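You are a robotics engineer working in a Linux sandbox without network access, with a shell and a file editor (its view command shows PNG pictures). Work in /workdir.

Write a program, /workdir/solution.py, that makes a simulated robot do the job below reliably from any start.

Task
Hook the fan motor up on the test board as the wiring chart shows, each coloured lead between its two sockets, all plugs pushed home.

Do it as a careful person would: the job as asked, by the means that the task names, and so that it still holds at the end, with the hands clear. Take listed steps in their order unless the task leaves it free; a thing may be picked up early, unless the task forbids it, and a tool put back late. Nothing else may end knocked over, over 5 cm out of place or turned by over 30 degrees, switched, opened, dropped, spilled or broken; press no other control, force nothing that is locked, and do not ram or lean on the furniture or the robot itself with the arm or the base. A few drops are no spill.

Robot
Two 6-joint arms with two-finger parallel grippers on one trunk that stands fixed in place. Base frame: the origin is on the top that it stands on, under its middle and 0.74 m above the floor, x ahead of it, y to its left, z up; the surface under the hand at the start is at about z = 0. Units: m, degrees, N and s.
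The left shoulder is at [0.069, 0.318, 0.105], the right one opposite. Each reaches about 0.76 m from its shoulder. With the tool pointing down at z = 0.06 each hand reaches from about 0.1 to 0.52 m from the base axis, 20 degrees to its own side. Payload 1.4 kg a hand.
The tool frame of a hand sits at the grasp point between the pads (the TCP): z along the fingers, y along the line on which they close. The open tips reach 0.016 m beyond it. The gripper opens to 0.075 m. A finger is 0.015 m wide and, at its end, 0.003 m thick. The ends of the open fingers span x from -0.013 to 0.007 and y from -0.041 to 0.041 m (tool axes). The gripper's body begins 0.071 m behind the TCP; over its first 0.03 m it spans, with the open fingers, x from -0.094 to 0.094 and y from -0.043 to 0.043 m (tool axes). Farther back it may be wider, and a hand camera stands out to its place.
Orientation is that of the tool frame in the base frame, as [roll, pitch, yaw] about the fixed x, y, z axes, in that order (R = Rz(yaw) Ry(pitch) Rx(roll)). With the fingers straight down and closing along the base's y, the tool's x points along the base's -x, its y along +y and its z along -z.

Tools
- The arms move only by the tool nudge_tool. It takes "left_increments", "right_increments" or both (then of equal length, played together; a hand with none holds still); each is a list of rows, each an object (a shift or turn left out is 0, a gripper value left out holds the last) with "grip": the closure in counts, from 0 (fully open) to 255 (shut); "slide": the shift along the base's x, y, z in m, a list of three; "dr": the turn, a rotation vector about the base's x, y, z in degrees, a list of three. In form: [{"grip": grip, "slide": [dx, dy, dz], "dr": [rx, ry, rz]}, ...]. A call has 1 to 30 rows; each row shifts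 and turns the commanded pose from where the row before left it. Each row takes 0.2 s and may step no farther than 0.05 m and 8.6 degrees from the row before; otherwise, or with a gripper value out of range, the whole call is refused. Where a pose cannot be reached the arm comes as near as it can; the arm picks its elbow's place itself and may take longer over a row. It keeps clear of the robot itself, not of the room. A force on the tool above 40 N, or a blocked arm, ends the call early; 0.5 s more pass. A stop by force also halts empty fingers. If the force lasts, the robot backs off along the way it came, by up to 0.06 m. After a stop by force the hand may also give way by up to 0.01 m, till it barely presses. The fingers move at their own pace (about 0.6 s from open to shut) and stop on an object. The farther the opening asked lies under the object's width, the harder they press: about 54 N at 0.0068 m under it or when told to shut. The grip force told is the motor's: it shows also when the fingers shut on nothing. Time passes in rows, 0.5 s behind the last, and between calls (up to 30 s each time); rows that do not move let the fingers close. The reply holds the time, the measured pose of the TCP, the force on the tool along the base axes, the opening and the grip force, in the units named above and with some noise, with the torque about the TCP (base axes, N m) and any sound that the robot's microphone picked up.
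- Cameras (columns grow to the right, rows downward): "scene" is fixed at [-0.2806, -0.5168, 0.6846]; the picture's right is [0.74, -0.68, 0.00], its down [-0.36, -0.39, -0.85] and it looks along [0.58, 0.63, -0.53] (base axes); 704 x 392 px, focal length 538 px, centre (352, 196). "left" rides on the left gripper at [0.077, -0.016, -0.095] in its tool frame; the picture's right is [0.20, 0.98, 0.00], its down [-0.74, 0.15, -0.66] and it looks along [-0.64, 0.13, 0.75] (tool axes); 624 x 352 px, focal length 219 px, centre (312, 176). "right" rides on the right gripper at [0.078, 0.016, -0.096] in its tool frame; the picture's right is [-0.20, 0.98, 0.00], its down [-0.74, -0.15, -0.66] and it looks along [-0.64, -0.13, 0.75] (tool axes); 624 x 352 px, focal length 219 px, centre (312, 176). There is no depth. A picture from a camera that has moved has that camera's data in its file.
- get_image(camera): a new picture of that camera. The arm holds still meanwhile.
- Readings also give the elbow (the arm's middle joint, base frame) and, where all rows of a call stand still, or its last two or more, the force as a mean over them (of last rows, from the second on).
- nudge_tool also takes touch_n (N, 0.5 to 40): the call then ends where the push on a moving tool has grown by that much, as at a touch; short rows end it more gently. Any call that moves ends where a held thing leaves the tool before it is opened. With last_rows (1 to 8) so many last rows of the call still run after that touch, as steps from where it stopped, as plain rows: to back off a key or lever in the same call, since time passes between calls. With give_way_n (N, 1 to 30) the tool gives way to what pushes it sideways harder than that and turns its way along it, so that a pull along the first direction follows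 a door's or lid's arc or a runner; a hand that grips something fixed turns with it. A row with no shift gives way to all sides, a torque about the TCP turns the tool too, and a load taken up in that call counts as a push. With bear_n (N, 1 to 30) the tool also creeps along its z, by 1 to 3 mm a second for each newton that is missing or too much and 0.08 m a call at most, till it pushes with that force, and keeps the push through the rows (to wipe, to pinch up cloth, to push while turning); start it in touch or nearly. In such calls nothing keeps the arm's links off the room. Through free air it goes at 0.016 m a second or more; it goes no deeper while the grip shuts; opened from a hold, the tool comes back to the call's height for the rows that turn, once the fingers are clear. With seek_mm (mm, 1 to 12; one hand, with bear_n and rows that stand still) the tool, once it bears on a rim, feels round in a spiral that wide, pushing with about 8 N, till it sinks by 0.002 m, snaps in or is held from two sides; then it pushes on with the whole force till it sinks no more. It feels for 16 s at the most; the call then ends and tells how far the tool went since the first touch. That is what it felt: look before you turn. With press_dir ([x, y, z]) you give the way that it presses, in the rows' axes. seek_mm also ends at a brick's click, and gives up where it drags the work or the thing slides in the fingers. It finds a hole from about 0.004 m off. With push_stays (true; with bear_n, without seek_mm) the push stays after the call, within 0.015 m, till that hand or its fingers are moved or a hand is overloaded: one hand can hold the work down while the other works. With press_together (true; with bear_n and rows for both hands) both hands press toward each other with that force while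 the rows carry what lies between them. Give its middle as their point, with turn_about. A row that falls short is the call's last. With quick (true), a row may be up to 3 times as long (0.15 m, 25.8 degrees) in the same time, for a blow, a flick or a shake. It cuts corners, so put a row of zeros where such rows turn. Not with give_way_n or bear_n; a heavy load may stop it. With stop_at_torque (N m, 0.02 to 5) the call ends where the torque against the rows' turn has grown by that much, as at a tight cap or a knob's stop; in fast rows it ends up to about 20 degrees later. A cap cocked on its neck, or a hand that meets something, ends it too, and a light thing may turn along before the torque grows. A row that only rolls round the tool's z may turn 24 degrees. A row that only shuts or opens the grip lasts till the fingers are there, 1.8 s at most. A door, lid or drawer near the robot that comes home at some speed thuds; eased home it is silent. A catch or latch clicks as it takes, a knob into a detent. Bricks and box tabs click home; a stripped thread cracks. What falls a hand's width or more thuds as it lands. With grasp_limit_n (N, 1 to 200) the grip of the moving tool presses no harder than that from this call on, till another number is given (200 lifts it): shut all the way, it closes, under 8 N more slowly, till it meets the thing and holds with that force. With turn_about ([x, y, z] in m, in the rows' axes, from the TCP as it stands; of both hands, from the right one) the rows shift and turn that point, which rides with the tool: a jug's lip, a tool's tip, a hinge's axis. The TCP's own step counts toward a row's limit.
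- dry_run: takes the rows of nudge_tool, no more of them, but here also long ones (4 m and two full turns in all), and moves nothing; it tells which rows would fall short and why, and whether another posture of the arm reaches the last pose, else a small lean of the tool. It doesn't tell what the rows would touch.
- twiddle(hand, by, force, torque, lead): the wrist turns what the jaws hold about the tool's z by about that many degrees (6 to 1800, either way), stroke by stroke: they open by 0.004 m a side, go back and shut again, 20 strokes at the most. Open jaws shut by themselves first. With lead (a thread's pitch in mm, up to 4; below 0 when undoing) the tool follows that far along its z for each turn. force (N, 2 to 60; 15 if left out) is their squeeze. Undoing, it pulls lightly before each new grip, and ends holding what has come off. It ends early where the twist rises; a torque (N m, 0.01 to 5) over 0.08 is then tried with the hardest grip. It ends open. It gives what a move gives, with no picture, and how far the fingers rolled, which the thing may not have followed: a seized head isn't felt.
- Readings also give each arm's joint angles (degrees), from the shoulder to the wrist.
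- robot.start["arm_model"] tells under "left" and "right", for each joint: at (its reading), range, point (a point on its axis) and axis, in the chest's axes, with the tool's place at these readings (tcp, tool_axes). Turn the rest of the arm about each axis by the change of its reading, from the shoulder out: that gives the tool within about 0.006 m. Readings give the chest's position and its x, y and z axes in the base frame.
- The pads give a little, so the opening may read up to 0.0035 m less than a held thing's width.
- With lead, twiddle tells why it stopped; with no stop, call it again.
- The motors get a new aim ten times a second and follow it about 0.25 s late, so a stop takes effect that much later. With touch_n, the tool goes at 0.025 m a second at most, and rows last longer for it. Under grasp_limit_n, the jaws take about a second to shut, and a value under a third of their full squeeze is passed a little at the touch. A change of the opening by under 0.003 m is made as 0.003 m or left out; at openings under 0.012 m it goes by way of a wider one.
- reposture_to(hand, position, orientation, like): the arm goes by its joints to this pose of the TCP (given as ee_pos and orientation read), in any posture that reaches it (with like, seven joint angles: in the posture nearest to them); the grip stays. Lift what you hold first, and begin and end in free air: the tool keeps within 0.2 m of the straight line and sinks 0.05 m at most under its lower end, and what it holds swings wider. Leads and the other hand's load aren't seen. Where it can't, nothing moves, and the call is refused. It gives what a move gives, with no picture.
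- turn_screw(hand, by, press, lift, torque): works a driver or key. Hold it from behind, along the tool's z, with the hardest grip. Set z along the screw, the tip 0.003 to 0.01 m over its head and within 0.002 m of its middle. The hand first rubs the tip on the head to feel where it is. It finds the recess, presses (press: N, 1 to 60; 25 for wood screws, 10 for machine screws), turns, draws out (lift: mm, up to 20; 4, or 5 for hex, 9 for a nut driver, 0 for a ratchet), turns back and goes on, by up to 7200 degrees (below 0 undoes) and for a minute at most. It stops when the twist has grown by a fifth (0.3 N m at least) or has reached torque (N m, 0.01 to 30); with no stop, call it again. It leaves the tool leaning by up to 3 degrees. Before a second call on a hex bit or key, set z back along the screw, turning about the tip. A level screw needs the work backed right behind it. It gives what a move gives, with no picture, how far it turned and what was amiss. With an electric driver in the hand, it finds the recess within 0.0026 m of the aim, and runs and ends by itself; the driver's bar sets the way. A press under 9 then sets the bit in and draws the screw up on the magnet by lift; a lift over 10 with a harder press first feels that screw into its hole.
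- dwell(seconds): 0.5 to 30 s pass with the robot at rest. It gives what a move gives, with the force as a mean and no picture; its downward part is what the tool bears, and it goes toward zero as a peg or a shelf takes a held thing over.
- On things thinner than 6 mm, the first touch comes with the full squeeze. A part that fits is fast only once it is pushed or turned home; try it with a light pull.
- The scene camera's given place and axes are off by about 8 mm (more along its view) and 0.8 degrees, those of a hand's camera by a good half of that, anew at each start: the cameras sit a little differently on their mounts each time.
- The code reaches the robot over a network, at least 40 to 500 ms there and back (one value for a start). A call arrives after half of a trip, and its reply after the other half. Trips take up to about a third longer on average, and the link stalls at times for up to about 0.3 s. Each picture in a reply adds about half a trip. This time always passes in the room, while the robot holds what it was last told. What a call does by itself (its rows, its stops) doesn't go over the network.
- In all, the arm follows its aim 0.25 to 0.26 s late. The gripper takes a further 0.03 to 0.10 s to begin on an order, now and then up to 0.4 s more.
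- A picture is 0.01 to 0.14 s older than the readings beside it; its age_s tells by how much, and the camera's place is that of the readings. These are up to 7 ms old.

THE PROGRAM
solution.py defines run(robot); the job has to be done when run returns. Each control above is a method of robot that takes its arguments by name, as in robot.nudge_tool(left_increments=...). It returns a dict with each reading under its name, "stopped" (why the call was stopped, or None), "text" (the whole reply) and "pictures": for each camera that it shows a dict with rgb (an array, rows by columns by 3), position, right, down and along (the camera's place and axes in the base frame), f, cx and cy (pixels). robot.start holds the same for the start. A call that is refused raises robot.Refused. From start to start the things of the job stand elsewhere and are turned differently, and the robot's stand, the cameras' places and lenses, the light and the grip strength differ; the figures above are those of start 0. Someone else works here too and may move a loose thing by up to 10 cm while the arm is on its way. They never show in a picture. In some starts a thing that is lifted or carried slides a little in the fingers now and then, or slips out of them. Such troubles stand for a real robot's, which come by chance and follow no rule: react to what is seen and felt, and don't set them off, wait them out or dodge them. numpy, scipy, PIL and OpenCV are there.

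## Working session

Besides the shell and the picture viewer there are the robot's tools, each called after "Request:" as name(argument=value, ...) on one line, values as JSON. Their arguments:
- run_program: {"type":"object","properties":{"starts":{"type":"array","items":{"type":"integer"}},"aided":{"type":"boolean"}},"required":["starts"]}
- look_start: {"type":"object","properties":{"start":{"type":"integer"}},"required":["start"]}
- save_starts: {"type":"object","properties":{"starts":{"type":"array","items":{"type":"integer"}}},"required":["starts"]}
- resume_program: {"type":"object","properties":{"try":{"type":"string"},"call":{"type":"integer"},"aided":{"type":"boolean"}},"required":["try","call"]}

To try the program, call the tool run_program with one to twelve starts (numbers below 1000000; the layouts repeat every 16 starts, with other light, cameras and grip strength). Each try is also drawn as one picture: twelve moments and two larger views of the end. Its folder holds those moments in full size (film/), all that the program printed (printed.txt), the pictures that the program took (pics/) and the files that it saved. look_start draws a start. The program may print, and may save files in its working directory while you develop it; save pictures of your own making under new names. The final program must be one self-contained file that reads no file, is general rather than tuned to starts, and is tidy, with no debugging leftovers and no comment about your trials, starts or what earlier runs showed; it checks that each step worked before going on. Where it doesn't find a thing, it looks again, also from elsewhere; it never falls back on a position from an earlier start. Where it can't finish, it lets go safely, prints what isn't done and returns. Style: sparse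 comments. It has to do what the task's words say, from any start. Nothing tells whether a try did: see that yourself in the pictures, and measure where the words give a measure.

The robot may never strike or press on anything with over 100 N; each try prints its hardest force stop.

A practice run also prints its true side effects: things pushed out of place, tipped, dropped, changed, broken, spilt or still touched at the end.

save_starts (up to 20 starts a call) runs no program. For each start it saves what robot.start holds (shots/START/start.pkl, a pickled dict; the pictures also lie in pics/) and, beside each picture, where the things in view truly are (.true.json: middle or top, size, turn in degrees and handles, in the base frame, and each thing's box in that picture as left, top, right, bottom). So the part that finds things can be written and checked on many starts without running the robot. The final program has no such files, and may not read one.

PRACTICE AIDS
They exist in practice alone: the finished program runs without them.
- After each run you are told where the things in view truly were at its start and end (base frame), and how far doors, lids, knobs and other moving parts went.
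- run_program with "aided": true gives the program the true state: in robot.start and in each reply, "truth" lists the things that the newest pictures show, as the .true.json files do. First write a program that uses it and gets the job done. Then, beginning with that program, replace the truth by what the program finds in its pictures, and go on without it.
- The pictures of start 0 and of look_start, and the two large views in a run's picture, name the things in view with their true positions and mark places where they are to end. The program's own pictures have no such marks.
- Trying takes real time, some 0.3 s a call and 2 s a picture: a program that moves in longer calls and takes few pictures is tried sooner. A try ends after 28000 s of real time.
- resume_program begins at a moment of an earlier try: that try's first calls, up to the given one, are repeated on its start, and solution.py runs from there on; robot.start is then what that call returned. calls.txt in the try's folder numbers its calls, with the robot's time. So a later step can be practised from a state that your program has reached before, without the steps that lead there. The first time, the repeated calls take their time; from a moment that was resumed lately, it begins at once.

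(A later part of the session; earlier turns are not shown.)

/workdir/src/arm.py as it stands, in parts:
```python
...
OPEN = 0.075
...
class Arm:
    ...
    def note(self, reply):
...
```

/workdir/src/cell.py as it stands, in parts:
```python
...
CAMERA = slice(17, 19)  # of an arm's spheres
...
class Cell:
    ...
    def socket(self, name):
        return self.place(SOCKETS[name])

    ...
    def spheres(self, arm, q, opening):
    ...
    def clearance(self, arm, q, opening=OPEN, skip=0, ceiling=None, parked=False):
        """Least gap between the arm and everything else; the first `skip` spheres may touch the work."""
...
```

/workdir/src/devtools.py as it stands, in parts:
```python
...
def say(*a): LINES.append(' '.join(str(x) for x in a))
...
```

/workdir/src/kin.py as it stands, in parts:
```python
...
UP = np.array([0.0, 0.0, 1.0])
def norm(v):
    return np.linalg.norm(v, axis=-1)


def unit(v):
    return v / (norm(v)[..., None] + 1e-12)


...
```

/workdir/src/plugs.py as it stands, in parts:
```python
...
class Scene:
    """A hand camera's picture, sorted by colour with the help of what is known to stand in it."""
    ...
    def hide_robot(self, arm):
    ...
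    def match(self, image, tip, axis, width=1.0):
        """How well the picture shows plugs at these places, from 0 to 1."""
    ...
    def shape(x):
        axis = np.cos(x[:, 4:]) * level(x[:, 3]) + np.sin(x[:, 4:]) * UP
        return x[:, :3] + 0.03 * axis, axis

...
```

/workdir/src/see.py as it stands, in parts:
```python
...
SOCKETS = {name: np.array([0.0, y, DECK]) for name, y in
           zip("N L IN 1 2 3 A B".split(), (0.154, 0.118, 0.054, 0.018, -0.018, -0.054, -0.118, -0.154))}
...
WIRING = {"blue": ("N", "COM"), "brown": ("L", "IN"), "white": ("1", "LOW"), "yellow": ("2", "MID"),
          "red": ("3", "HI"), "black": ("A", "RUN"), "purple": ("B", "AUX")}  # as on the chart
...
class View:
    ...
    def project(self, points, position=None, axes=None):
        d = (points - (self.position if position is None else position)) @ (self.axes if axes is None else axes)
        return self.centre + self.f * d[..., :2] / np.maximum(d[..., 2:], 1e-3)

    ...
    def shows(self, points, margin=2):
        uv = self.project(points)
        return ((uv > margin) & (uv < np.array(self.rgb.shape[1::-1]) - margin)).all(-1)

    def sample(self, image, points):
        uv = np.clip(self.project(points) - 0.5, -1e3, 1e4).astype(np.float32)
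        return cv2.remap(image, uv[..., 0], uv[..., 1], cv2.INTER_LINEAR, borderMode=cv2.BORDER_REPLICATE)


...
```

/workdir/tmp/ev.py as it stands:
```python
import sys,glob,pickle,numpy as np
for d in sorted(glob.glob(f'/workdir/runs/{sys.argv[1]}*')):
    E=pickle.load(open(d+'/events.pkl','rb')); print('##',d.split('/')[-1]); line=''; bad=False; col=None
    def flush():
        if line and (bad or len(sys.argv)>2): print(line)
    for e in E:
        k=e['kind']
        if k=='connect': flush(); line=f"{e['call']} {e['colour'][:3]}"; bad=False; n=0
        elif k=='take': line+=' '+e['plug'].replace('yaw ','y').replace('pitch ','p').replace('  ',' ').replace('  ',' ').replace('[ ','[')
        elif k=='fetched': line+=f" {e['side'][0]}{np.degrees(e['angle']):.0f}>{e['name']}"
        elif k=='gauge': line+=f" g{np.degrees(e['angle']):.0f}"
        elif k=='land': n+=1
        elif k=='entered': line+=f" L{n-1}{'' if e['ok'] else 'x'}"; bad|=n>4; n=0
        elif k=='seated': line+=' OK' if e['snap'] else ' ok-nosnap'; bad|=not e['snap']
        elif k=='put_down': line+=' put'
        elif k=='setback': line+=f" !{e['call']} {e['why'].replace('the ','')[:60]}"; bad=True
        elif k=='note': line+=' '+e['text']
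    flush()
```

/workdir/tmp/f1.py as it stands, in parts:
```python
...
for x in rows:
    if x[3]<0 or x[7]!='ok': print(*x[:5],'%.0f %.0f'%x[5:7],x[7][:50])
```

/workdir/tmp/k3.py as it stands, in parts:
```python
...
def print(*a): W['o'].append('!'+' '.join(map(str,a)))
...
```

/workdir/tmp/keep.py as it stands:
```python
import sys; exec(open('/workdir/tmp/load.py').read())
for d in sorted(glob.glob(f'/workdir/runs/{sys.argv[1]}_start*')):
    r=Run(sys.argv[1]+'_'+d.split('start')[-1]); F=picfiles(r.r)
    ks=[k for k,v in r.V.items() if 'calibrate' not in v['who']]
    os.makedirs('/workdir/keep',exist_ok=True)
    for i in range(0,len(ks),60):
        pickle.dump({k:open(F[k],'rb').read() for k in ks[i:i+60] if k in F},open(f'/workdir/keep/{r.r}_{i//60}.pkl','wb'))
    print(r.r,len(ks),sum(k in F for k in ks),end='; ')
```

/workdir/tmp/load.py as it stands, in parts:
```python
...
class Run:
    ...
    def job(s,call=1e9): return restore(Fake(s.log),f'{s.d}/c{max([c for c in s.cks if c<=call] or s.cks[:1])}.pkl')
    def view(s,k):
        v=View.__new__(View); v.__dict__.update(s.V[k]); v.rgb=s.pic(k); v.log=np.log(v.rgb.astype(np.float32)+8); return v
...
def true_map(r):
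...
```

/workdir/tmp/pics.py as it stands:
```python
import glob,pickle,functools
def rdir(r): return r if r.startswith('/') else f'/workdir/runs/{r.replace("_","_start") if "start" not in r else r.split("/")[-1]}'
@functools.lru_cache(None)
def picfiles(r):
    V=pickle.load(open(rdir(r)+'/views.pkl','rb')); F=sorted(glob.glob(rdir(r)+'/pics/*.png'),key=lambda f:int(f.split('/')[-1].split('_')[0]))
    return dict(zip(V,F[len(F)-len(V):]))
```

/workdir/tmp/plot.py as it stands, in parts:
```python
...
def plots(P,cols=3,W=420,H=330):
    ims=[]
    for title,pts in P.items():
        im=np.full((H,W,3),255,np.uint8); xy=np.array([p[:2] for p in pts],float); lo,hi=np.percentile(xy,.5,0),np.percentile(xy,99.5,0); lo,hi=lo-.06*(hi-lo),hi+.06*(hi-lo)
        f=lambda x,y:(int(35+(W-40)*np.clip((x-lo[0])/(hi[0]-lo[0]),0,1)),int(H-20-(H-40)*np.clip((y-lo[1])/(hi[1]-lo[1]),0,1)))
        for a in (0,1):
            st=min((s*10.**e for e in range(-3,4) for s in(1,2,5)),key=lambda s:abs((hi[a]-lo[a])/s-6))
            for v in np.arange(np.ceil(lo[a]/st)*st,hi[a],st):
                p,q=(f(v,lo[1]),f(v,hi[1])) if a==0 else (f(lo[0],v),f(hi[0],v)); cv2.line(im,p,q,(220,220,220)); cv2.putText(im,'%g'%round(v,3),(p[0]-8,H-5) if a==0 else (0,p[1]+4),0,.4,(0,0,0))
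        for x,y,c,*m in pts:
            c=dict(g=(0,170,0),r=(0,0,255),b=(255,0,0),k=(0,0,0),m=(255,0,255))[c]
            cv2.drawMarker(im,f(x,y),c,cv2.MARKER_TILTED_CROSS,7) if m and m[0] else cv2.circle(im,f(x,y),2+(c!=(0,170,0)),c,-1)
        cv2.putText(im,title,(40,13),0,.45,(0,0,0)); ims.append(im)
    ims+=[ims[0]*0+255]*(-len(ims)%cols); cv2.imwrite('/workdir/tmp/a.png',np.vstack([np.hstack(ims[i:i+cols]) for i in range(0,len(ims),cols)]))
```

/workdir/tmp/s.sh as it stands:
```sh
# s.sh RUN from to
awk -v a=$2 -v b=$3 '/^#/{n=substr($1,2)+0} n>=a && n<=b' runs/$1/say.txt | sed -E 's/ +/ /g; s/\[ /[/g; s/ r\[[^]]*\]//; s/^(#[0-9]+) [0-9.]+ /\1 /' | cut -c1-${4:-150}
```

```bash
cd /workdir && sh tmp/s.sh 030_start141 104 125 170; sh tmp/s.sh 030_start141 238 246 170; cat tmp/d18.py | head -30
```

```text
#104 l travel/park/travel n35 p[-280 401 401] e[1.7 -0.2 2.3] F[2.3 -0.4 -1.2] op 0.0258 
#105 r fetch/search/travel n12 p[-59 -348 102] e[0.6 2.9 0.9] F[0.3 0.1 1.7] op 0.075 
#106 look r search/look
 known purple ['[-41 -355 6] yaw -34 pitch 0 s0.93']
 plan [-41 -355 6] yaw -34 pitch 0 s0.93 -> left cost 2.77 phi -51 open 0.035 to AUX
#107 r travel/park/travel n11 p[90 -522 426] e[-2.8 -0.2 1.1] F[0.4 1.7 -2.5] op 0.075 
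#109 l fetch/travel n39 p[-46 -348 59] e[-0.3 1.2 -5. ] F[3.3 -10.1 2.5] op 0.0747 
#110 look l fetch/look
 known purple ['[-37 -356 7] yaw -33 pitch -0 s0.95', '[70 -143 19] yaw 45 pitch -0 s0.44']
 plan [-37 -356 7] yaw -33 pitch -0 s0.95 -> left cost 2.60 phi -45 open 0.035 to AUX
#111 l fetch/take n10 p[-45 -350 32] e[0. 1. 3.4] F[0. 1. 2.7] op 0.0347 
#112 l fetch/take n4 p[-46 -354 15] e[1.8 -9. 12.2] F[0.4 2.8 4.7] op 0.0347 
#113 l take/shut n0 p[-47 -355 15] e[0.7 -9.7 12.4] F[0.1 2. 2.8] op 0.0118 
 wall [-0.04 -0.036 -3.1416]
#115 l pivot/carry/travel n25 p[-77 -39 64] e[3.6 -2.3 1. ] F[-0.8 -1.6 2.5] op 0.0118 
#116 l connect/pivot n0 p[-77 -38 63] e[3. -1.8 0.5] F[-0.7 -0.7 2.2] op 0.0123 
#117 l connect/pivot n11 p[-65 -34 61] e[-27.9 6.2 -6.3] F[-5.8 0.4 2.3] op 0.0125 
#118 l connect/pivot n0 p[-65 -34 61] e[-27.9 6. -6.2] F[-6.5 0.3 -0.8] op 0.0118 
#119 l connect/pivot n9 p[-28 -37 83] e[-0.9 1. 0.7] F[-3.1 0.2 -2.4] op 0.0118 
 GAUGE T [12. 0. 32.6] phi 48.4
#120 l connect/pivot n2 p[-53 -36 83] e[-1.6 -1.2 1.6] F[4.3 -1.4 2.5] op 0.0118 
SETBACK pivot the plug did not come upright in the fingers
PRINT the plug did not come upright in the fingers
#122 l put_down/carry/travel n27 p[-70 -373 47] e[1.8 -0.3 -0.7] F[1.8 -3.2 1.9] op 0.0118 
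#123 l let_go/release/release n1 p[-71 -373 47] e[0.3 0.2 -0.1] F[-0.4 1. 0.6] op 0.0118 
#124 l let_go/release/release n0 p[-71 -374 47] e[0.4 -0.4 -0.5] F[0.6 -0.1 0.7] op 0.0258 
#125 l put_down/let_go n3 p[-47 -355 87] e[1.5 -0.6 0.6] F[2.7 -4.9 -0.9] op 0.0258 
===== purple ['AUX'] cpu 29
#238 l take/shut n0 p[-29 -346 16] e[2. -6.4 11. ] F[1.4 -0.3 4.2] op 0.0118 
 wall [-0.04 -0.036 -3.1416]
#239 l pivot/carry/travel n24 p[-76 -36 63] e[-1.1 -0.5 0.3] F[0.3 -1. 2.2] op 0.0118 
#240 l connect/pivot n0 p[-77 -36 62] e[-2.2 -0.2 -0.4] F[-0.5 -0.1 1.3] op 0.0123 
#241 l connect/pivot n11 p[-51 -36 63] e[-13.6 3.5 -5. ] F[-3.7 1.9 -0.9] op 0.0126 
#242 l connect/pivot n0 p[-50 -36 62] e[-12.8 4. -6. ] F[-5.1 1.9 -1. ] op 0.0115 
#243 l connect/pivot n9 p[-45 -34 76] e[-18.4 3.5 -6.6] F[-5.9 -0.2 -3.3] op 0.0115 
 GAUGE T [6. 0. 43.7] phi 2.0
#244 l connect/pivot n2 p[-49 -35 79] e[1.5 -0.1 -2.2] F[5.2 -3.6 2.5] op 0.0115 
 FACE 53 outlet -1 mate at -153
#245 l approach/carry/travel n21 p[113 -89 99] e[0.1 -1.1 -7.3] F[8.3 -2.5 1.3] op 0.0115 tip[-8.5 4.1 8.7] 
#246 look l approach/sight
import sys,glob,pickle,numpy as np,collections
T=collections.defaultdict(list); A=collections.defaultdict(list); N=collections.defaultdict(list)
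for d in sorted(glob.glob(f'/workdir/runs/{sys.argv[1]}*')):
    for e in pickle.load(open(d+'/events.pkl','rb')):
        if e['kind']=='connect' or e.get('text')=='FREE': k=0
        if e.get('text','')[:1]=='h': h,m=map(int,e['text'][1:].split('/'))
        if e['kind']=='seated':
            N[k].append(e['snap'])
            if k==0:
                T[e['name']].append((e['snap'],d[-3:],h)); A[len(e['name'])>1 and e['name']!='IN',int(abs((h-m+180)%360-180)//30*30)].append(e['snap'])
            k+=1
print('; '.join(f"{n} {len(v)}: "+' '.join(f'{r}h{h}' for s,r,h in v if not s) for n,v in sorted(T.items())))
print({k:f'{len(v)-sum(v)}/{len(v)}' for k,v in sorted(A.items())}); print({k:f'{len(v)-sum(v)}/{len(v)}' for k,v in sorted(N.items())})
```

```bash
cd /workdir; cat > tmp/f2.py <<'E'
import sys,glob,pickle,numpy as np,re
for d in sorted(glob.glob(f'/workdir/runs/{sys.argv[1]}*')):
    L=pickle.load(open(d+'/log.pkl','rb')); S={}
    for l in open(d+'/say.txt'):
        m=re.match(r'#(\d+) [\d.]+ (.*?) e\[',l)
        if m: S[int(m[1])]=m[2]
    for i,(n,kw,o) in enumerate(L):
        if 'out of reach' in o.get('text',''):
            side='left' if 'left_increments' in kw else 'right'
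            t=[l for l in o['text'].split('\n') if 'out of reach' in l][0]
            print(d[-3:],i,S.get(i),np.round(o[side+'_joint angles']).astype(int).tolist(),t[13:150])
E
python3 tmp/f2.py 030
```

```text
139 548 l fetch/take n6 p[-213 -171   58] [71, 37, 0, 82, 63, 50, 115]  of reach, approached as far as the arm can: row 1 (row 1: the arm would meet the robot's body; short by 0.004 m and 1.0 degrees)
140 372 r put_down/carry/travel n22 p[-120  -61  163] [76, 36, 0, 48, 67, 87, -5] t of reach, approached as far as the arm can: row 16 (row 16: the arm would meet the other arm; short by 0.012 m and 0.0 degrees)
140 375 r put_down/carry/travel n8 p[-121  -60  163] [76, 36, 0, 48, 67, 86, -5] t of reach, approached as far as the arm can: row 1 (row 1: the arm would meet the other arm; short by 0.003 m and 0.0 degrees)
140 378 r put_down/carry/travel n16 p[-121  -60  163] [76, 36, 0, 48, 67, 86, -5] t of reach, approached as far as the arm can: row 1 (row 1: the arm would meet the other arm; short by 0.004 m and 0.0 degrees)
140 381 r put_down/carry/travel n16 p[-122  -59  164] [76, 36, 0, 48, 67, 86, -5] t of reach, approached as far as the arm can: row 1 (row 1: the arm would meet the other arm; short by 0.003 m and 0.0 degrees)
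142 88 r fetch/travel n34 p[-201  231   79] [72, 37, 0, 76, 62, 61, 96] t of reach, approached as far as the arm can: row 3 (row 3: the arm would meet the robot's body; short by 0.007 m and 0.0 degrees)
145 199 l recover/untangle n8 p[ 81 -98 183] [21, 25, 0, 71, 87, 42, -20]  of reach, approached as far as the arm can: row 10 (row 10: joint 4 at its end (1 is at the shoulder); short by 0.01 m and 6.0 degrees)
145 426 l fetch/take n6 p[-173  -26   69] [48, -22, 0, 140, 69, 70, 67]  of reach, approached as far as the arm can: row 1 (row 1: the arm would meet the robot's body; short by 0.01 m and 5.0 degrees)
145 441 l fetch/take n7 p[-172  -22   63] [46, -21, 0, 142, 71, 70, 78]  of reach, approached as far as the arm can: row 1 (row 1: the arm would meet the robot's body; short by 0.001 m and 5.0 degrees)
145 448 l fetch/travel n9 p[-171  -24   71] [44, -25, 0, 142, 70, 68, 70]  of reach, approached as far as the arm can: row 8 (row 8: the arm would meet the robot's body; short by 0.003 m and 0.0 degrees)
145 1060 l fetch/travel n7 p[-70 -53  74] [91, -38, 0, 153, 46, 117, -102]  of reach, approached as far as the arm can: row 2 (row 2: the arm would meet the robot's body; short by 0.004 m and 2.0 degrees)
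145 1071 l fetch/travel n44 p[-90 -63  76] [100, -34, 0, 151, 48, 120, -97]  of reach, approached as far as the arm can: row 13 (row 13: the arm would meet the robot's body; short by 0.009 m and 0.0 degrees)
145 1085 l fetch/travel n45 p[-91 -64  76] [99, -38, 0, 153, 47, 119, -103]  of reach, approached as far as the arm can: row 14 (row 14: the arm would meet the robot's body; short by 0.008 m and 0.0 degrees)
```

```bash
cd /workdir && cat > tmp/f3.py <<'E'
exec(open('/workdir/tmp/load.py').read())
for s,c in ((139,548),(140,372),(142,88),(145,426),(145,441),(145,448),(145,1060),(145,1071),(145,1085)):
    r=Run(f'030_{s}'); job=r.job(c); cell=job.cell; n,kw,o=r.log[c]; arm=cell.arms['left_increments' not in kw]
    for a in cell.arms: a.note(o); a.held=None; a.tether=None
    C,R=cell.spheres(arm,arm.q,arm.opening); T,S=cell.spheres(arm.twin,arm.twin.q,OPEN)
    g=norm(C[:,None]-T)-S-R[:,None]; i,j=np.unravel_index(g.argmin(),g.shape)
    out=f'{s} {c} clr {1000*cell.clearance(arm,arm.q,arm.opening,28):.0f} twin {i},{j} {1000*g.min():.0f}'
    for name,gg in (('trunk',norm(C[:,:2])-R-.088),('obase',norm(C[:-8]-arm.twin.chain.base-.05*UP)-R[:-8]-.07),('base',norm(C[:-8]-arm.chain.base-.05*UP)-R[:-8]-.07),('cam',norm(C[CAMERA]-arm.chain.base-.06*UP)-.128),('upper',(norm(C[:-8,None]-C[-4:-1])-.063).min(1)-R[:-8])):
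        out+=f' | {name} {gg.argmin()} {1000*gg.min():.0f}'
    print(out,'cam',np.round(1000*C[17]),'op',arm.opening)
    if s==140: print(np.degrees(arm.twin.q).round(),C[i],T[j])
E
python3 tmp/f3.py
```

```text
139 548 clr 10 twin 17,29 45 | trunk 25 26 | obase 1 71 | base 8 281 | cam 1 369 | upper 14 205 cam [ 105. -198.  174.] op 0.0273
140 372 clr 7 twin 14,31 47 | trunk 26 7 | obase 2 128 | base 18 306 | cam 1 266 | upper 18 178 cam [177.  46. 217.] op 0.0118
[-101.  -20.   80.   45.   89.   -1.] [0.1489 0.2022 0.2679] [0.0564 0.254  0.2847]
142 88 clr 17 twin 18,30 52 | trunk 25 23 | obase 2 39 | base 7 293 | cam 0 348 | upper 7 222 cam [ 66. 153. 206.] op 0.075
145 426 clr 15 twin 17,30 352 | trunk 17 16 | obase 11 347 | base 6 38 | cam 1 79 | upper 12 15 cam [ 29. 123. 191.] op 0.0347
145 441 clr 0 twin 17,30 336 | trunk 17 5 | obase 17 335 | base 8 25 | cam 1 88 | upper 8 0 cam [ 46. 106. 182.] op 0.0347
145 448 clr -7 twin 17,30 351 | trunk 17 17 | obase 11 339 | base 6 15 | cam 1 81 | upper 8 -7 cam [ 36. 122. 193.] op 0.0745
145 1060 clr 3 twin 12,29 329 | trunk 8 3 | obase 8 310 | base 7 17 | cam 0 110 | upper 7 10 cam [192. 157. 197.] op 0.075
145 1071 clr -11 twin 12,29 317 | trunk 8 -11 | obase 6 302 | base 7 20 | cam 0 110 | upper 7 11 cam [171. 142. 200.] op 0.075
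145 1085 clr -3 twin 12,29 320 | trunk 8 -3 | obase 4 304 | base 7 15 | cam 0 113 | upper 7 7 cam [171. 140. 201.] op 0.075
```

View /workdir/runs/030_start145/film.png

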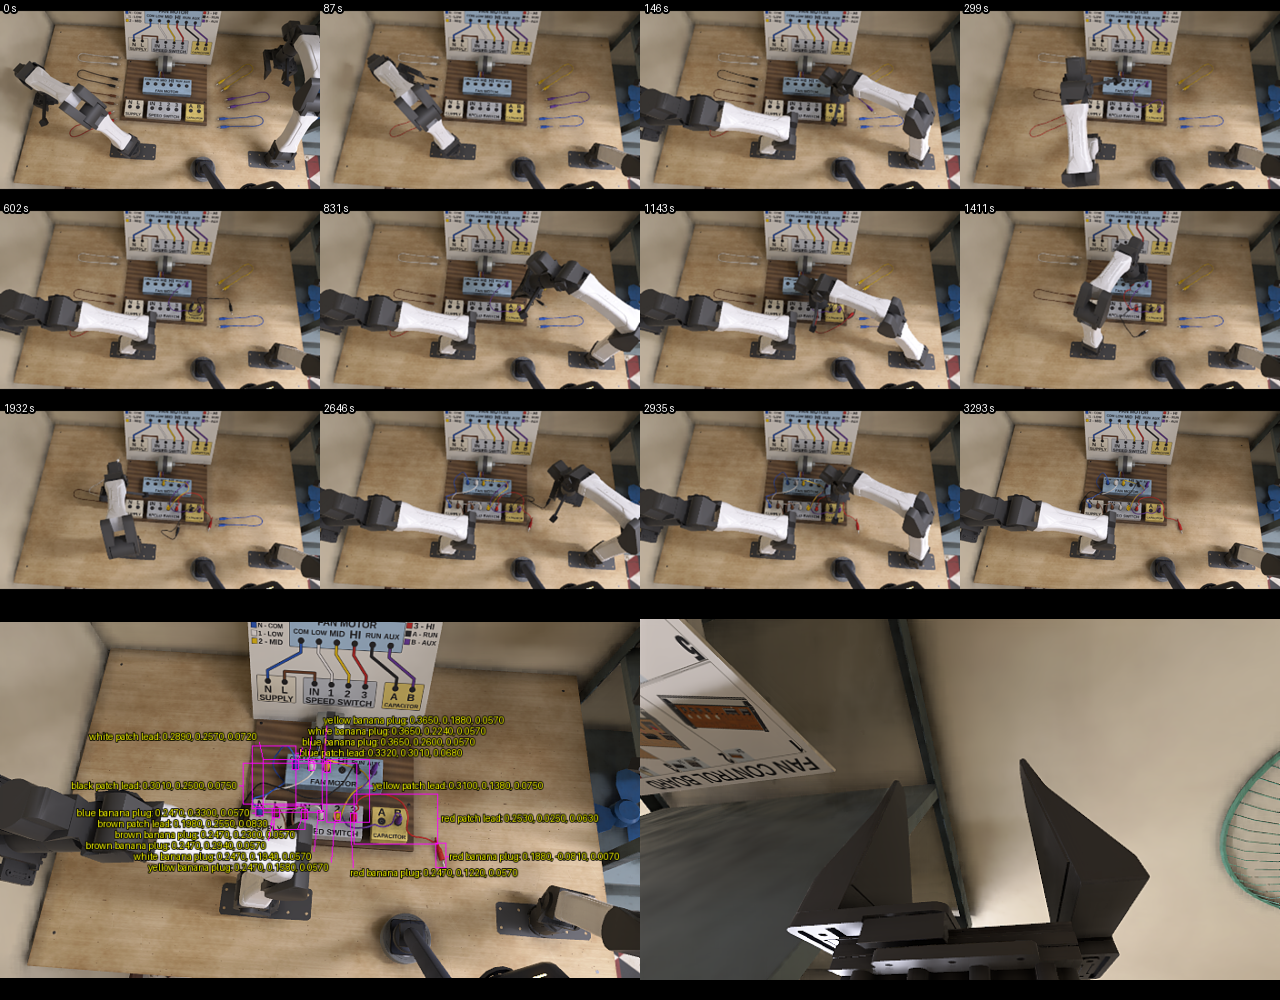

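```bash
cd /workdir && python3 tmp/ev.py 030_start145 all | cut -c1-200 | head -8; sh tmp/s.sh 030_start145 160 200 150 | grep -v "shove\|known"
```

```text
## 030_start145
36 pur [85 -310 7] y106 p0 s0.91 r57>B !54 right arm stopped: stopped in row 7 (right hand): held thing
59 pur [85 -302 7] y115 p-0 s0.91 r51>B g29 lay[  75 -375]-80/2.8 h-30/-72 L3 OK
94 pur [69 -388 6] y-88 p-0 s0.90 r57>AUX g29 h120/-154 L3 OK
126 bla [150 251 6] y-105 p0 s0.66 l75>A g12 lay[-100 -300]-160/3.4 h-68/-119 L1 OK
157 bla [-72 -260 6] y34 p-0 s0.74 r-69>None put
177 bla !181 no way to take black plug FREE h-60/-125 pull !195 something holds left hand back put !198 left arm stopped: stopped in row 8 (left hand): force on too UNTANGLE !199 left arm stopped: out
199 bla [-116 -269 7] y-168 p-0 s0.53 l57>A g28 lay[  50 -300]-140/4.0 h-45/-75 L5 ok-nosnap pull !253 plug slipped out of fingers
#160 r fetch/search/travel n13 p[-74 -323 103] e[-1.4 -1.3 -0.4] F[1.5 0.5 1.9] op 0.0748 
#161 look r search/look
 plan [-73 -261 6] yaw -144 pitch 0 s0.66 -> left cost 3.81 phi 75 open 0.027 to RUN
#162 r travel/park/travel n12 p[146 -530 407] e[0.6 0.2 -1.2] F[0.4 1.1 -3.2] op 0.0748 
#164 l fetch/travel n35 p[-69 -261 67] e[0.6 0. -0.5] F[1.4 -0.6 1.9] op 0.0745 
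#165 look l fetch/look
 plan [-71 -258 7] yaw 36 pitch 0 s0.63 -> right cost 5.28 phi -75 open 0.027 to None
#167 l travel/park/travel n34 p[-187 457 413] e[0.4 0.8 -2. ] F[-1.6 2.1 6.3] op 0.0745 
#168 r fetch/travel n19 p[-74 -260 67] e[0.2 1.9 0.7] F[1.5 -0.2 2.3] op 0.0748 
#169 look r fetch/look
 plan [-72 -260 6] yaw 34 pitch -0 s0.74 -> right cost 4.59 phi -69 open 0.027 to None
#170 r fetch/take n9 p[-76 -263 33] e[0.3 0.4 0.8] F[0. 0.2 3.1] op 0.0271 
#171 r fetch/take n4 p[-80 -266 16] e[-1.4 0.4 4.8] F[-0.5 -2.5 12.5] op 0.0269 
#172 r take/shut n0 p[-80 -264 16] e[-1.7 2.6 4.9] F[-1.5 0.2 6.6] op 0.012 
#174 r put_down/carry/travel n32 p[-146 -324 18] e[-1.8 1.4 -0.7] F[0.7 1.6 2.5] op 0.0118 
#175 r let_go/release/release n1 p[-146 -323 17] e[-0.1 1. -0.7] F[1.9 -0.3 1.6] op 0.0118 
#176 r let_go/release/release n0 p[-146 -323 17] e[-0.1 0.4 -1.6] F[0.8 0. 1.9] op 0.0256 
#177 r put_down/let_go n3 p[-129 -323 64] e[-0.4 0.9 -0.6] F[-2.8 -0.8 -3.3] op 0.0256 
===== black ['RUN'] cpu 24
#178 r fetch/search/travel n2 p[-129 -324 117] e[-0.1 -0.3 -0.4] F[-0.1 -0.2 -3.9] op 0.0256 
#180 r fetch/search/travel n23 p[-84 -285 85] e[0.6 -0.2 0.2] F[1.1 -1. 2.6] op 0.0745 
#181 look r search/look
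 plan [-140 -322 6] yaw -87 pitch 0 s0.57 -> none
SETBACK fetch no way to take the black plug
PRINT no way to take the black plug
===== FREE black
 FACE -60 outlet 1 mate at -125
#182 r travel/park/travel n12 p[143 -533 405] e[-2.2 -2.6 -3.3] F[0. 2.8 -7. ] op 0.0745 
#184 l grasp/travel n31 p[-7 -100 118] e[0.5 1.1 -1.3] F[1.6 -3. 2. ] op 0.026 
#185 look l grasp/sight
#186 l take_seated/grasp n7 p[-3 -111 74] e[-0.5 2.5 2.6] F[-0.3 1.6 4.3] op 0.026 
#187 l grasp/shut n0 p[-3 -111 74] e[-0.5 2.5 2.6] F[-0.6 0.4 7.1] op 0.012 
#193 l pull/pull n1 p[-8 -114 116] e[-4.1 -2.7 -0.4] F[-5.5 4.8 -4.2] op 0.0122 tip[-5.7 -3.2 24.6] 
#195 l travel/arm_run n2 p[-17 -109 183] e[-6.9 -6.2 -9.9] F[-1.2 2.3 -5.8] op 0.0122 
#195 l hoist/travel n8 p[-17 -109 183] e[-6.9 -6.2 -9.9] F[-1.2 2.3 -5.8] op 0.0122 
SETBACK hoist something holds the left hand back
PRINT something holds the left hand back
#198 l put_down/carry/travel n27 p[33 -66 143] e[0. 0. 0.] F[3.3 -4. -1. ] op 0.0122 ['stops so far: 1, the hardest at 40 N', 'stopped in row 8 (left 
SETBACK put_down the left arm stopped: stopped in row 8 (left hand): the force on the tool passed its limit at 40 N (the readings are from after the s
PRINT the left arm stopped: stopped in row 8 (left hand): the force on the tool passed its limit at 40 N (the readings are from after the stop); the c
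#199 l recover/untangle n8 p[81 -98 183] e[0. 0. 0.] F[-1.4 -1.2 0.4] op 0.075 ['left hand out of reach, approached as far as the arm can: row 10 (row
SETBACK untangle the left arm stopped: out of reach
PRINT the left arm stopped: out of reach
===== black ['A', 'RUN'] cpu 37
```

```bash
cd /workdir && cat > tmp/f4.py <<'E'
import sys; exec(open('/workdir/tmp/load.py').read())
def states(r,a,b):
    cell=r.job().cell; M=true_map(r); Z={}
    for n,kw,x in r.log[a:b+1]:
        for t in x.get('truth',[]):
            if t['name'].endswith('plug'):
                c=M(t['centre']); nm=min(WIRING[t['name'].split()[0]],key=lambda n:norm(cell.socket(n)-c))
                if norm((cell.socket(nm)-c)[:2])<.005: Z[nm]=round(t['centre'][2]*1000)
    return Z
if __name__=='__main__':
  for d in sorted(glob.glob(f'/workdir/runs/{sys.argv[1]}_start*')):
    r=Run(sys.argv[1]+'_'+d.split('start')[-1]); ev=[e for e in r.E if e['kind'] in('review','reviewed')]
    if not ev: continue
    Z=states(r,ev[0]['call'],ev[1]['call']); Z2=states(r,ev[2]['call'],10**6)
    print(r.r,len(Z),{n:z for n,z in Z.items() if z!=57},'unseen',[n for n in SOCKETS if n not in Z],'| lifted',{e['name']:Z2.get(e['name']) for e in r.E if e['kind']=='lift'},{n:z for n,z in Z2.items() if z!=57 and n not in [e['name'] for e in r.E if e['kind']=='lift']})
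E
python3 tmp/f4.py 030
```

```text
030_137 11 {} unseen ['B', 'RUN', 'AUX'] | lifted {'3': 58, 'L': 58, 'IN': 59, 'A': 59} {}
030_138 10 {} unseen ['A', 'B', 'RUN', 'AUX'] | lifted {'N': 57, 'MID': 60, '2': 57, 'RUN': None} {}
030_139 10 {} unseen ['A', 'B', 'RUN', 'AUX'] | lifted {'HI': 59, 'MID': 58, 'N': 60, 'B': None} {}
030_140 10 {} unseen ['A', 'B', 'RUN', 'AUX'] | lifted {'2': 57, 'IN': 57, '1': 60, 'RUN': None} {}
030_141 10 {} unseen ['A', 'B', 'RUN', 'AUX'] | lifted {'1': 57, 'IN': 57, 'LOW': 57, 'RUN': None} {}
030_143 10 {} unseen ['A', 'B', 'RUN', 'AUX'] | lifted {'3': 57, '2': 58, 'COM': 60, 'A': None} {}
030_144 10 {'N': 58} unseen ['A', 'B', 'RUN', 'AUX'] | lifted {'1': 57, 'MID': 57, 'L': 57, 'A': None} {'N': 58}
030_145 9 {} unseen ['A', 'B', 'HI', 'RUN', 'AUX'] | lifted {} {}
030_146 10 {} unseen ['A', 'B', 'RUN', 'AUX'] | lifted {'IN': 57, '1': 59, 'MID': 59, 'A': None} {}
030_147 12 {} unseen ['B', 'AUX'] | lifted {'COM': None, 'MID': None, 'IN': 57, 'A': None} {}
030_148 12 {} unseen ['B', 'AUX'] | lifted {'HI': None, '2': 57, 'COM': 57, 'B': None} {}
```

```bash
cd /workdir && cat > tmp/f5.py <<'E'
import sys; exec(open('/workdir/tmp/load.py').read())
# z history of every seated plug until the first review
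for d in sorted(glob.glob(f'/workdir/runs/{sys.argv[1]}_start*')):
    r=Run(sys.argv[1]+'_'+d.split('start')[-1]); cell=r.job().cell; M=true_map(r); end=min([e['call'] for e in r.E if e['kind']=='reviewed']+[10**6])
    op=[e for e in r.E if e['kind']=='opened' and e['snap'] and e['call']<end]
    for e in op:
        nm=e['socket']; col=next(c for c in WIRING if nm in WIRING[c]); H=[]
        for i in range(e['call']-3,min(end,len(r.log))):
            for t in r.log[i][2].get('truth',[]):
                if t['name']==col+' banana plug' and norm((cell.socket(nm)-M(t['centre']))[:2])<.005:
                    z=round(t['centre'][2]*1000)
                    if not H or H[-1][1]!=z: H.append((i,z))
        if any(z!=57 for i,z in H): print(r.r,nm,e['call'],H[:8])
E
python3 tmp/f5.py 030
```

```text
030_139 N 653 [(650, 58), (651, 60), (663, 102), (671, 68), (672, 61), (673, 57)]
030_140 2 429 [(426, 57), (438, 58), (439, 80), (440, 100), (448, 73), (450, 68), (451, 61), (452, 57)]
030_140 2 456 [(453, 57), (506, 58), (508, 100), (516, 68), (517, 62), (518, 57)]
030_143 2 363 [(360, 57), (372, 58), (374, 98), (382, 69), (383, 62), (384, 57)]
030_144 N 542 [(539, 57), (561, 58)]
030_145 3 402 [(399, 57), (458, 60), (460, 101), (468, 68), (469, 61), (470, 57), (488, 59), (498, 73)]
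030_145 3 474 [(471, 57), (488, 59), (498, 73), (510, 68), (513, 57), (639, 100), (641, 189), (647, 74)]
030_145 3 517 [(514, 57), (639, 100), (641, 189), (647, 74), (649, 62), (650, 58), (651, 57)]
030_145 2 721 [(718, 57), (745, 60), (747, 98), (755, 69), (756, 62), (757, 57)]
```

```bash
cd /workdir && cat > tmp/g0.py <<'E'
# dataset of (scene, socket, true z) for seated-plug pictures
import sys; exec(open('/workdir/tmp/load.py').read())
COL={n:c for c in WIRING for n in WIRING[c]}
out=[]
for d in sorted(glob.glob(f'/workdir/runs/{sys.argv[1]}_start*')):
    r=Run(sys.argv[1]+'_'+d.split('start')[-1]); cell=r.job().cell; M=true_map(r)
    H={n:[] for n in SOCKETS}
    for i,(n,kw,x) in enumerate(r.log):
        for t in x.get('truth',[]):
            if t['name'].endswith('plug'):
                c=M(t['centre'])
                for nm in WIRING[t['name'].split()[0]]:
                    if norm((cell.socket(nm)-c)[:2])<.005: H[nm].append((i,round(t['centre'][2]*1000)))
    def z(nm,k,a,b):
        h=[(abs(i-k),z) for i,z in H[nm] if a<=i<=b]
        return min(h)[1] if h else None
    for e in r.E:
        if e['kind']=='opened': out.append(dict(run=r.r,call=e['call'],kind='opened',name=e['socket'],snap=e['snap'],place=e['place'],z=z(e['socket'],e['call'],e['call']-1,e['call']+1)))
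    ev=[e['call'] for e in r.E if e['kind'] in('review','reviewed')]+[10**6]
    for j,(a,b) in enumerate(zip(ev[::2],ev[1::2])):
        out.append(dict(run=r.r,kind='review',j=j,calls=[k for k in r.V if a<k<=b],z={n:z(n,b,a,b) for n in SOCKETS},lifted=[e['name'] for e in r.E if e['kind']=='lift']*j))
pickle.dump(out,open(f'/workdir/keep/set{sys.argv[1]}.pkl','wb'))
import collections
print(collections.Counter((o['snap'],o['z']) for o in out if o['kind']=='opened'))
E
python3 tmp/g0.py 030
cat > tmp/g1.py <<'E'
import sys; exec(open('/workdir/tmp/load.py').read())
D=[o for o in pickle.load(open('/workdir/keep/set030.pkl','rb')) if o['kind']=='opened']
R=functools.lru_cache(None)(Run)
sel=eval(sys.argv[1]); T=[]
for o in sel:
    v=R(o['run']).view(o['call']); u,w=v.project(o['place']).round().astype(int)
    t=cv2.resize(v.rgb[w-30:w+40,u-35:u+35],None,fx=2.8,fy=2.8,interpolation=cv2.INTER_CUBIC)
    t=(255*(t/255)**.7).astype(np.uint8)
    cv2.putText(t,f"{o['run'][4:]} {o['name']} {o['z']} {'S' if o['snap'] else ''}",(2,12),0,.45,(255,0,0),1); T.append(t)
while len(T)%8: T.append(0*T[0])
cv2.imwrite('/workdir/tmp/a.png',np.vstack([np.hstack(T[i:i+8]) for i in range(0,len(T),8)])[...,::-1])
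E
python3 tmp/g1.py "[o for o in D if o['snap']][:96:4]+[o for o in D if not o['snap'] or (o['z'] or 57)>57][::2][:24]"
```

```text
Counter({(True, 57): 148, (True, None): 49, (False, 59): 21, (False, None): 14, (False, 60): 8, (True, 59): 5, (True, 60): 5, (True, 58): 4, (False, 61): 1})
```

View /workdir/tmp/a.png

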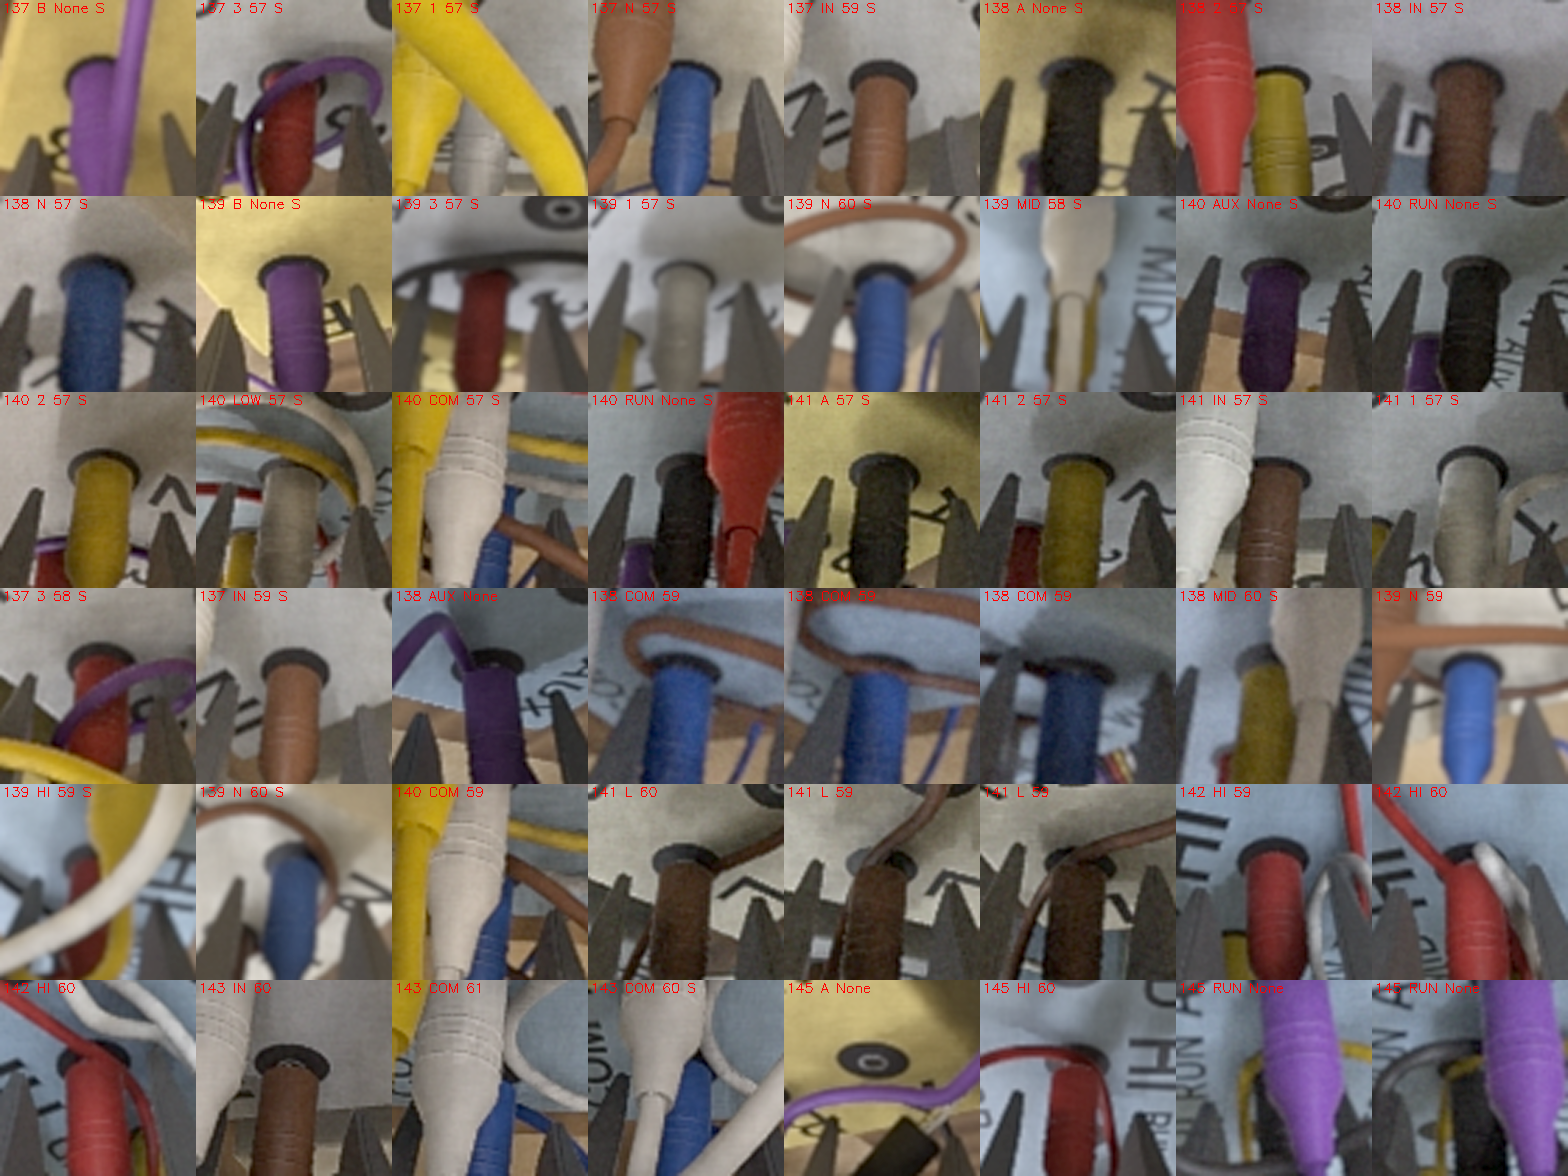

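```bash
cd /workdir; cat > tmp/g2.py <<'E'
# rectified patches for every (view, socket)
import sys; exec(open('/workdir/tmp/load.py').read())
D=pickle.load(open('/workdir/keep/set030.pkl','rb')); R=functools.lru_cache(1)(Run); out=[]
a,z=np.meshgrid(np.arange(-.014,.01401,.00025),np.arange(-.024,.05,.00025))
for o in D:
    r=R(o['run'])
    for k in o.get('calls',[o.get('call')]):
        job=r.job(k); cell=job.cell; v=r.view(k); arm=cell.arms[v.side=='right']; arm.twin.q,arm.twin.opening=v.other; cell.boxes=v.boxes
        sc=Scene(cell,arm,v); sc.hidden[:]=0; sc.hide_robot(arm)
        light=(v.log@np.array([[1/3,1,0],[1/3,-1,1],[1/3,0,-1]])-sc.tone)[0,0]
        for n in ([o['name']] if 'name' in o else SOCKETS):
            P=cell.socket(n); ray=v.position-P; e=math.asin(unit(ray)[2]); d=norm(ray)
            if d>.3 or e>1.15 or e<.25 or not v.shows(P,10): continue
            side=unit(np.cross(UP,ray)); G=P+a[...,None]*side+z[...,None]*UP
            hid=v.sample(sc.hidden,G)>0
            if hid[60:110,40:72].mean()>.5: continue
            zz=o['z'] if 'name' in o else o['z'][n]
            if zz is None and COLOR_OK(o,n) if 0 else False: pass
            if zz is None:
                if o['kind']=='opened': zz=-57 if o['snap'] and k<min([x['call'] for x in r.E if x['kind']=='lift']+[1e9]) else -60
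                else: zz=-60 if n in o['lifted'] or o['run']=='030_145' and n in('A','HI','RUN') else -57
            out.append(dict(run=o['run'],call=k,kind=o['kind'],j=o.get('j',-1),name=n,z=zz,e=e,d=d,px=.001/norm(v.project(P+.001*UP)-v.project(P)),im=v.sample(v.rgb,G),hid=np.packbits(hid),light=light))
for i in range(0,len(out),300): pickle.dump(out[i:i+300],open(f'/workdir/keep/patch{i//300}.pkl','wb'))
rv=[o for o in out if o['kind']=='review']
print(len(out),len(rv),np.percentile([[o['d'],np.degrees(o['e']),1000*o['px']] for o in rv],[10,30,50,90],axis=0).round(2))
E
time python3 tmp/g2.py
cat > tmp/g3.py <<'E'
import sys,glob,pickle,cv2,numpy as np
P=[o for f in sorted(glob.glob('/workdir/keep/patch*.pkl')) for o in pickle.load(open(f,'rb'))]
def show(sel,cols=14,txt=lambda o:'',top=None,s=1):
    T=[]
    for o in sel:
        t=np.ascontiguousarray((255*(o['im'][:top][::-1]/255)**.7).astype(np.uint8)); t=cv2.resize(t,None,fx=s,fy=s)
        cv2.putText(t,f"{o['run'][4:]} {o['name']} {o['z']}",(2,12),0,.42,(255,0,0),1); cv2.putText(t,txt(o),(2,t.shape[0]-4),0,.42,(255,0,0),1); T.append(t)
    while len(T)%cols: T.append(0*T[0])
    cv2.imwrite('/workdir/tmp/a.png',np.vstack([np.hstack(T[i:i+cols]) for i in range(0,len(T),cols)])[...,::-1])
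if __name__=='__main__': show(eval(sys.argv[1]),txt=lambda o:'%.0f %.0f'%(o['d']*1000,np.degrees(o['e'])))
E
python3 tmp/g3.py "[o for o in P if o['kind']=='review' and o['name'] in('A','RUN') and o['z']==-57 and o['d']<.2][::3][:14]+[o for o in P if o['kind']=='review' and o['name'] in('A','RUN') and abs(o['z'])>57 and o['d']<.2][:14]+[o for o in P if o['kind']=='review' and o['z']==57 and o['d']<.2][::23][:14]+[o for o in P if o['kind']=='review' and o['z']>58 and o['d']<.2][::2][:14]"
```

```text
1269 1014 [[ 0.21 28.73  0.86]
 [ 0.23 32.93  1.  ]
 [ 0.25 35.91  1.1 ]
 [ 0.29 45.83  1.36]]
real	0m39.252s
user	0m37.508s
sys	0m1.896s
```

View /workdir/tmp/a.png

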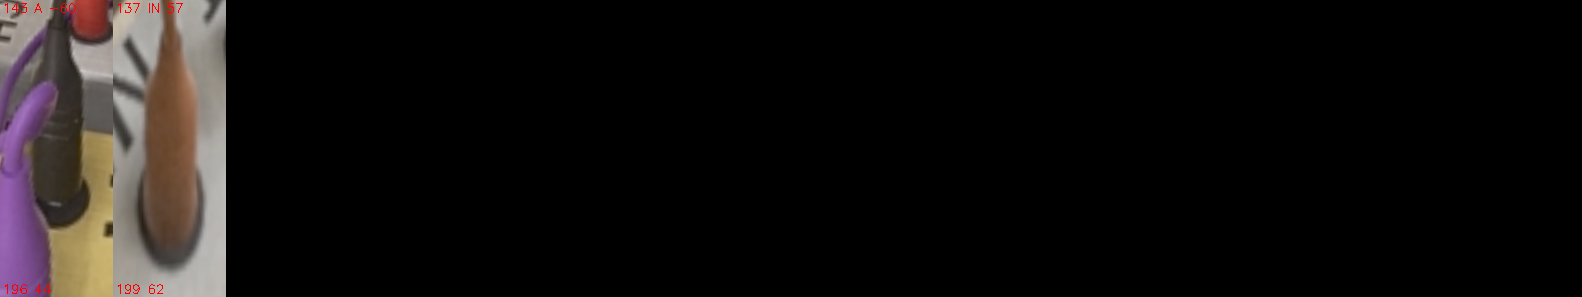

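```bash
cd /workdir && python3 tmp/g3.py "[o for o in P if o['kind']=='review' and o['name'] in('A','RUN') and o['z']==-57 and o['px']<.0011][::3][:14]+[o for o in P if o['kind']=='review' and o['name'] in('A','RUN') and abs(o['z'])>57 and o['px']<.0011][:14]+[o for o in P if o['kind']=='review' and o['z']==57 and o['px']<.0011][::23][:14]+[o for o in P if o['kind']=='review' and o['z']>58 and o['px']<.0011][:14]"
```

```text
(no output)
```

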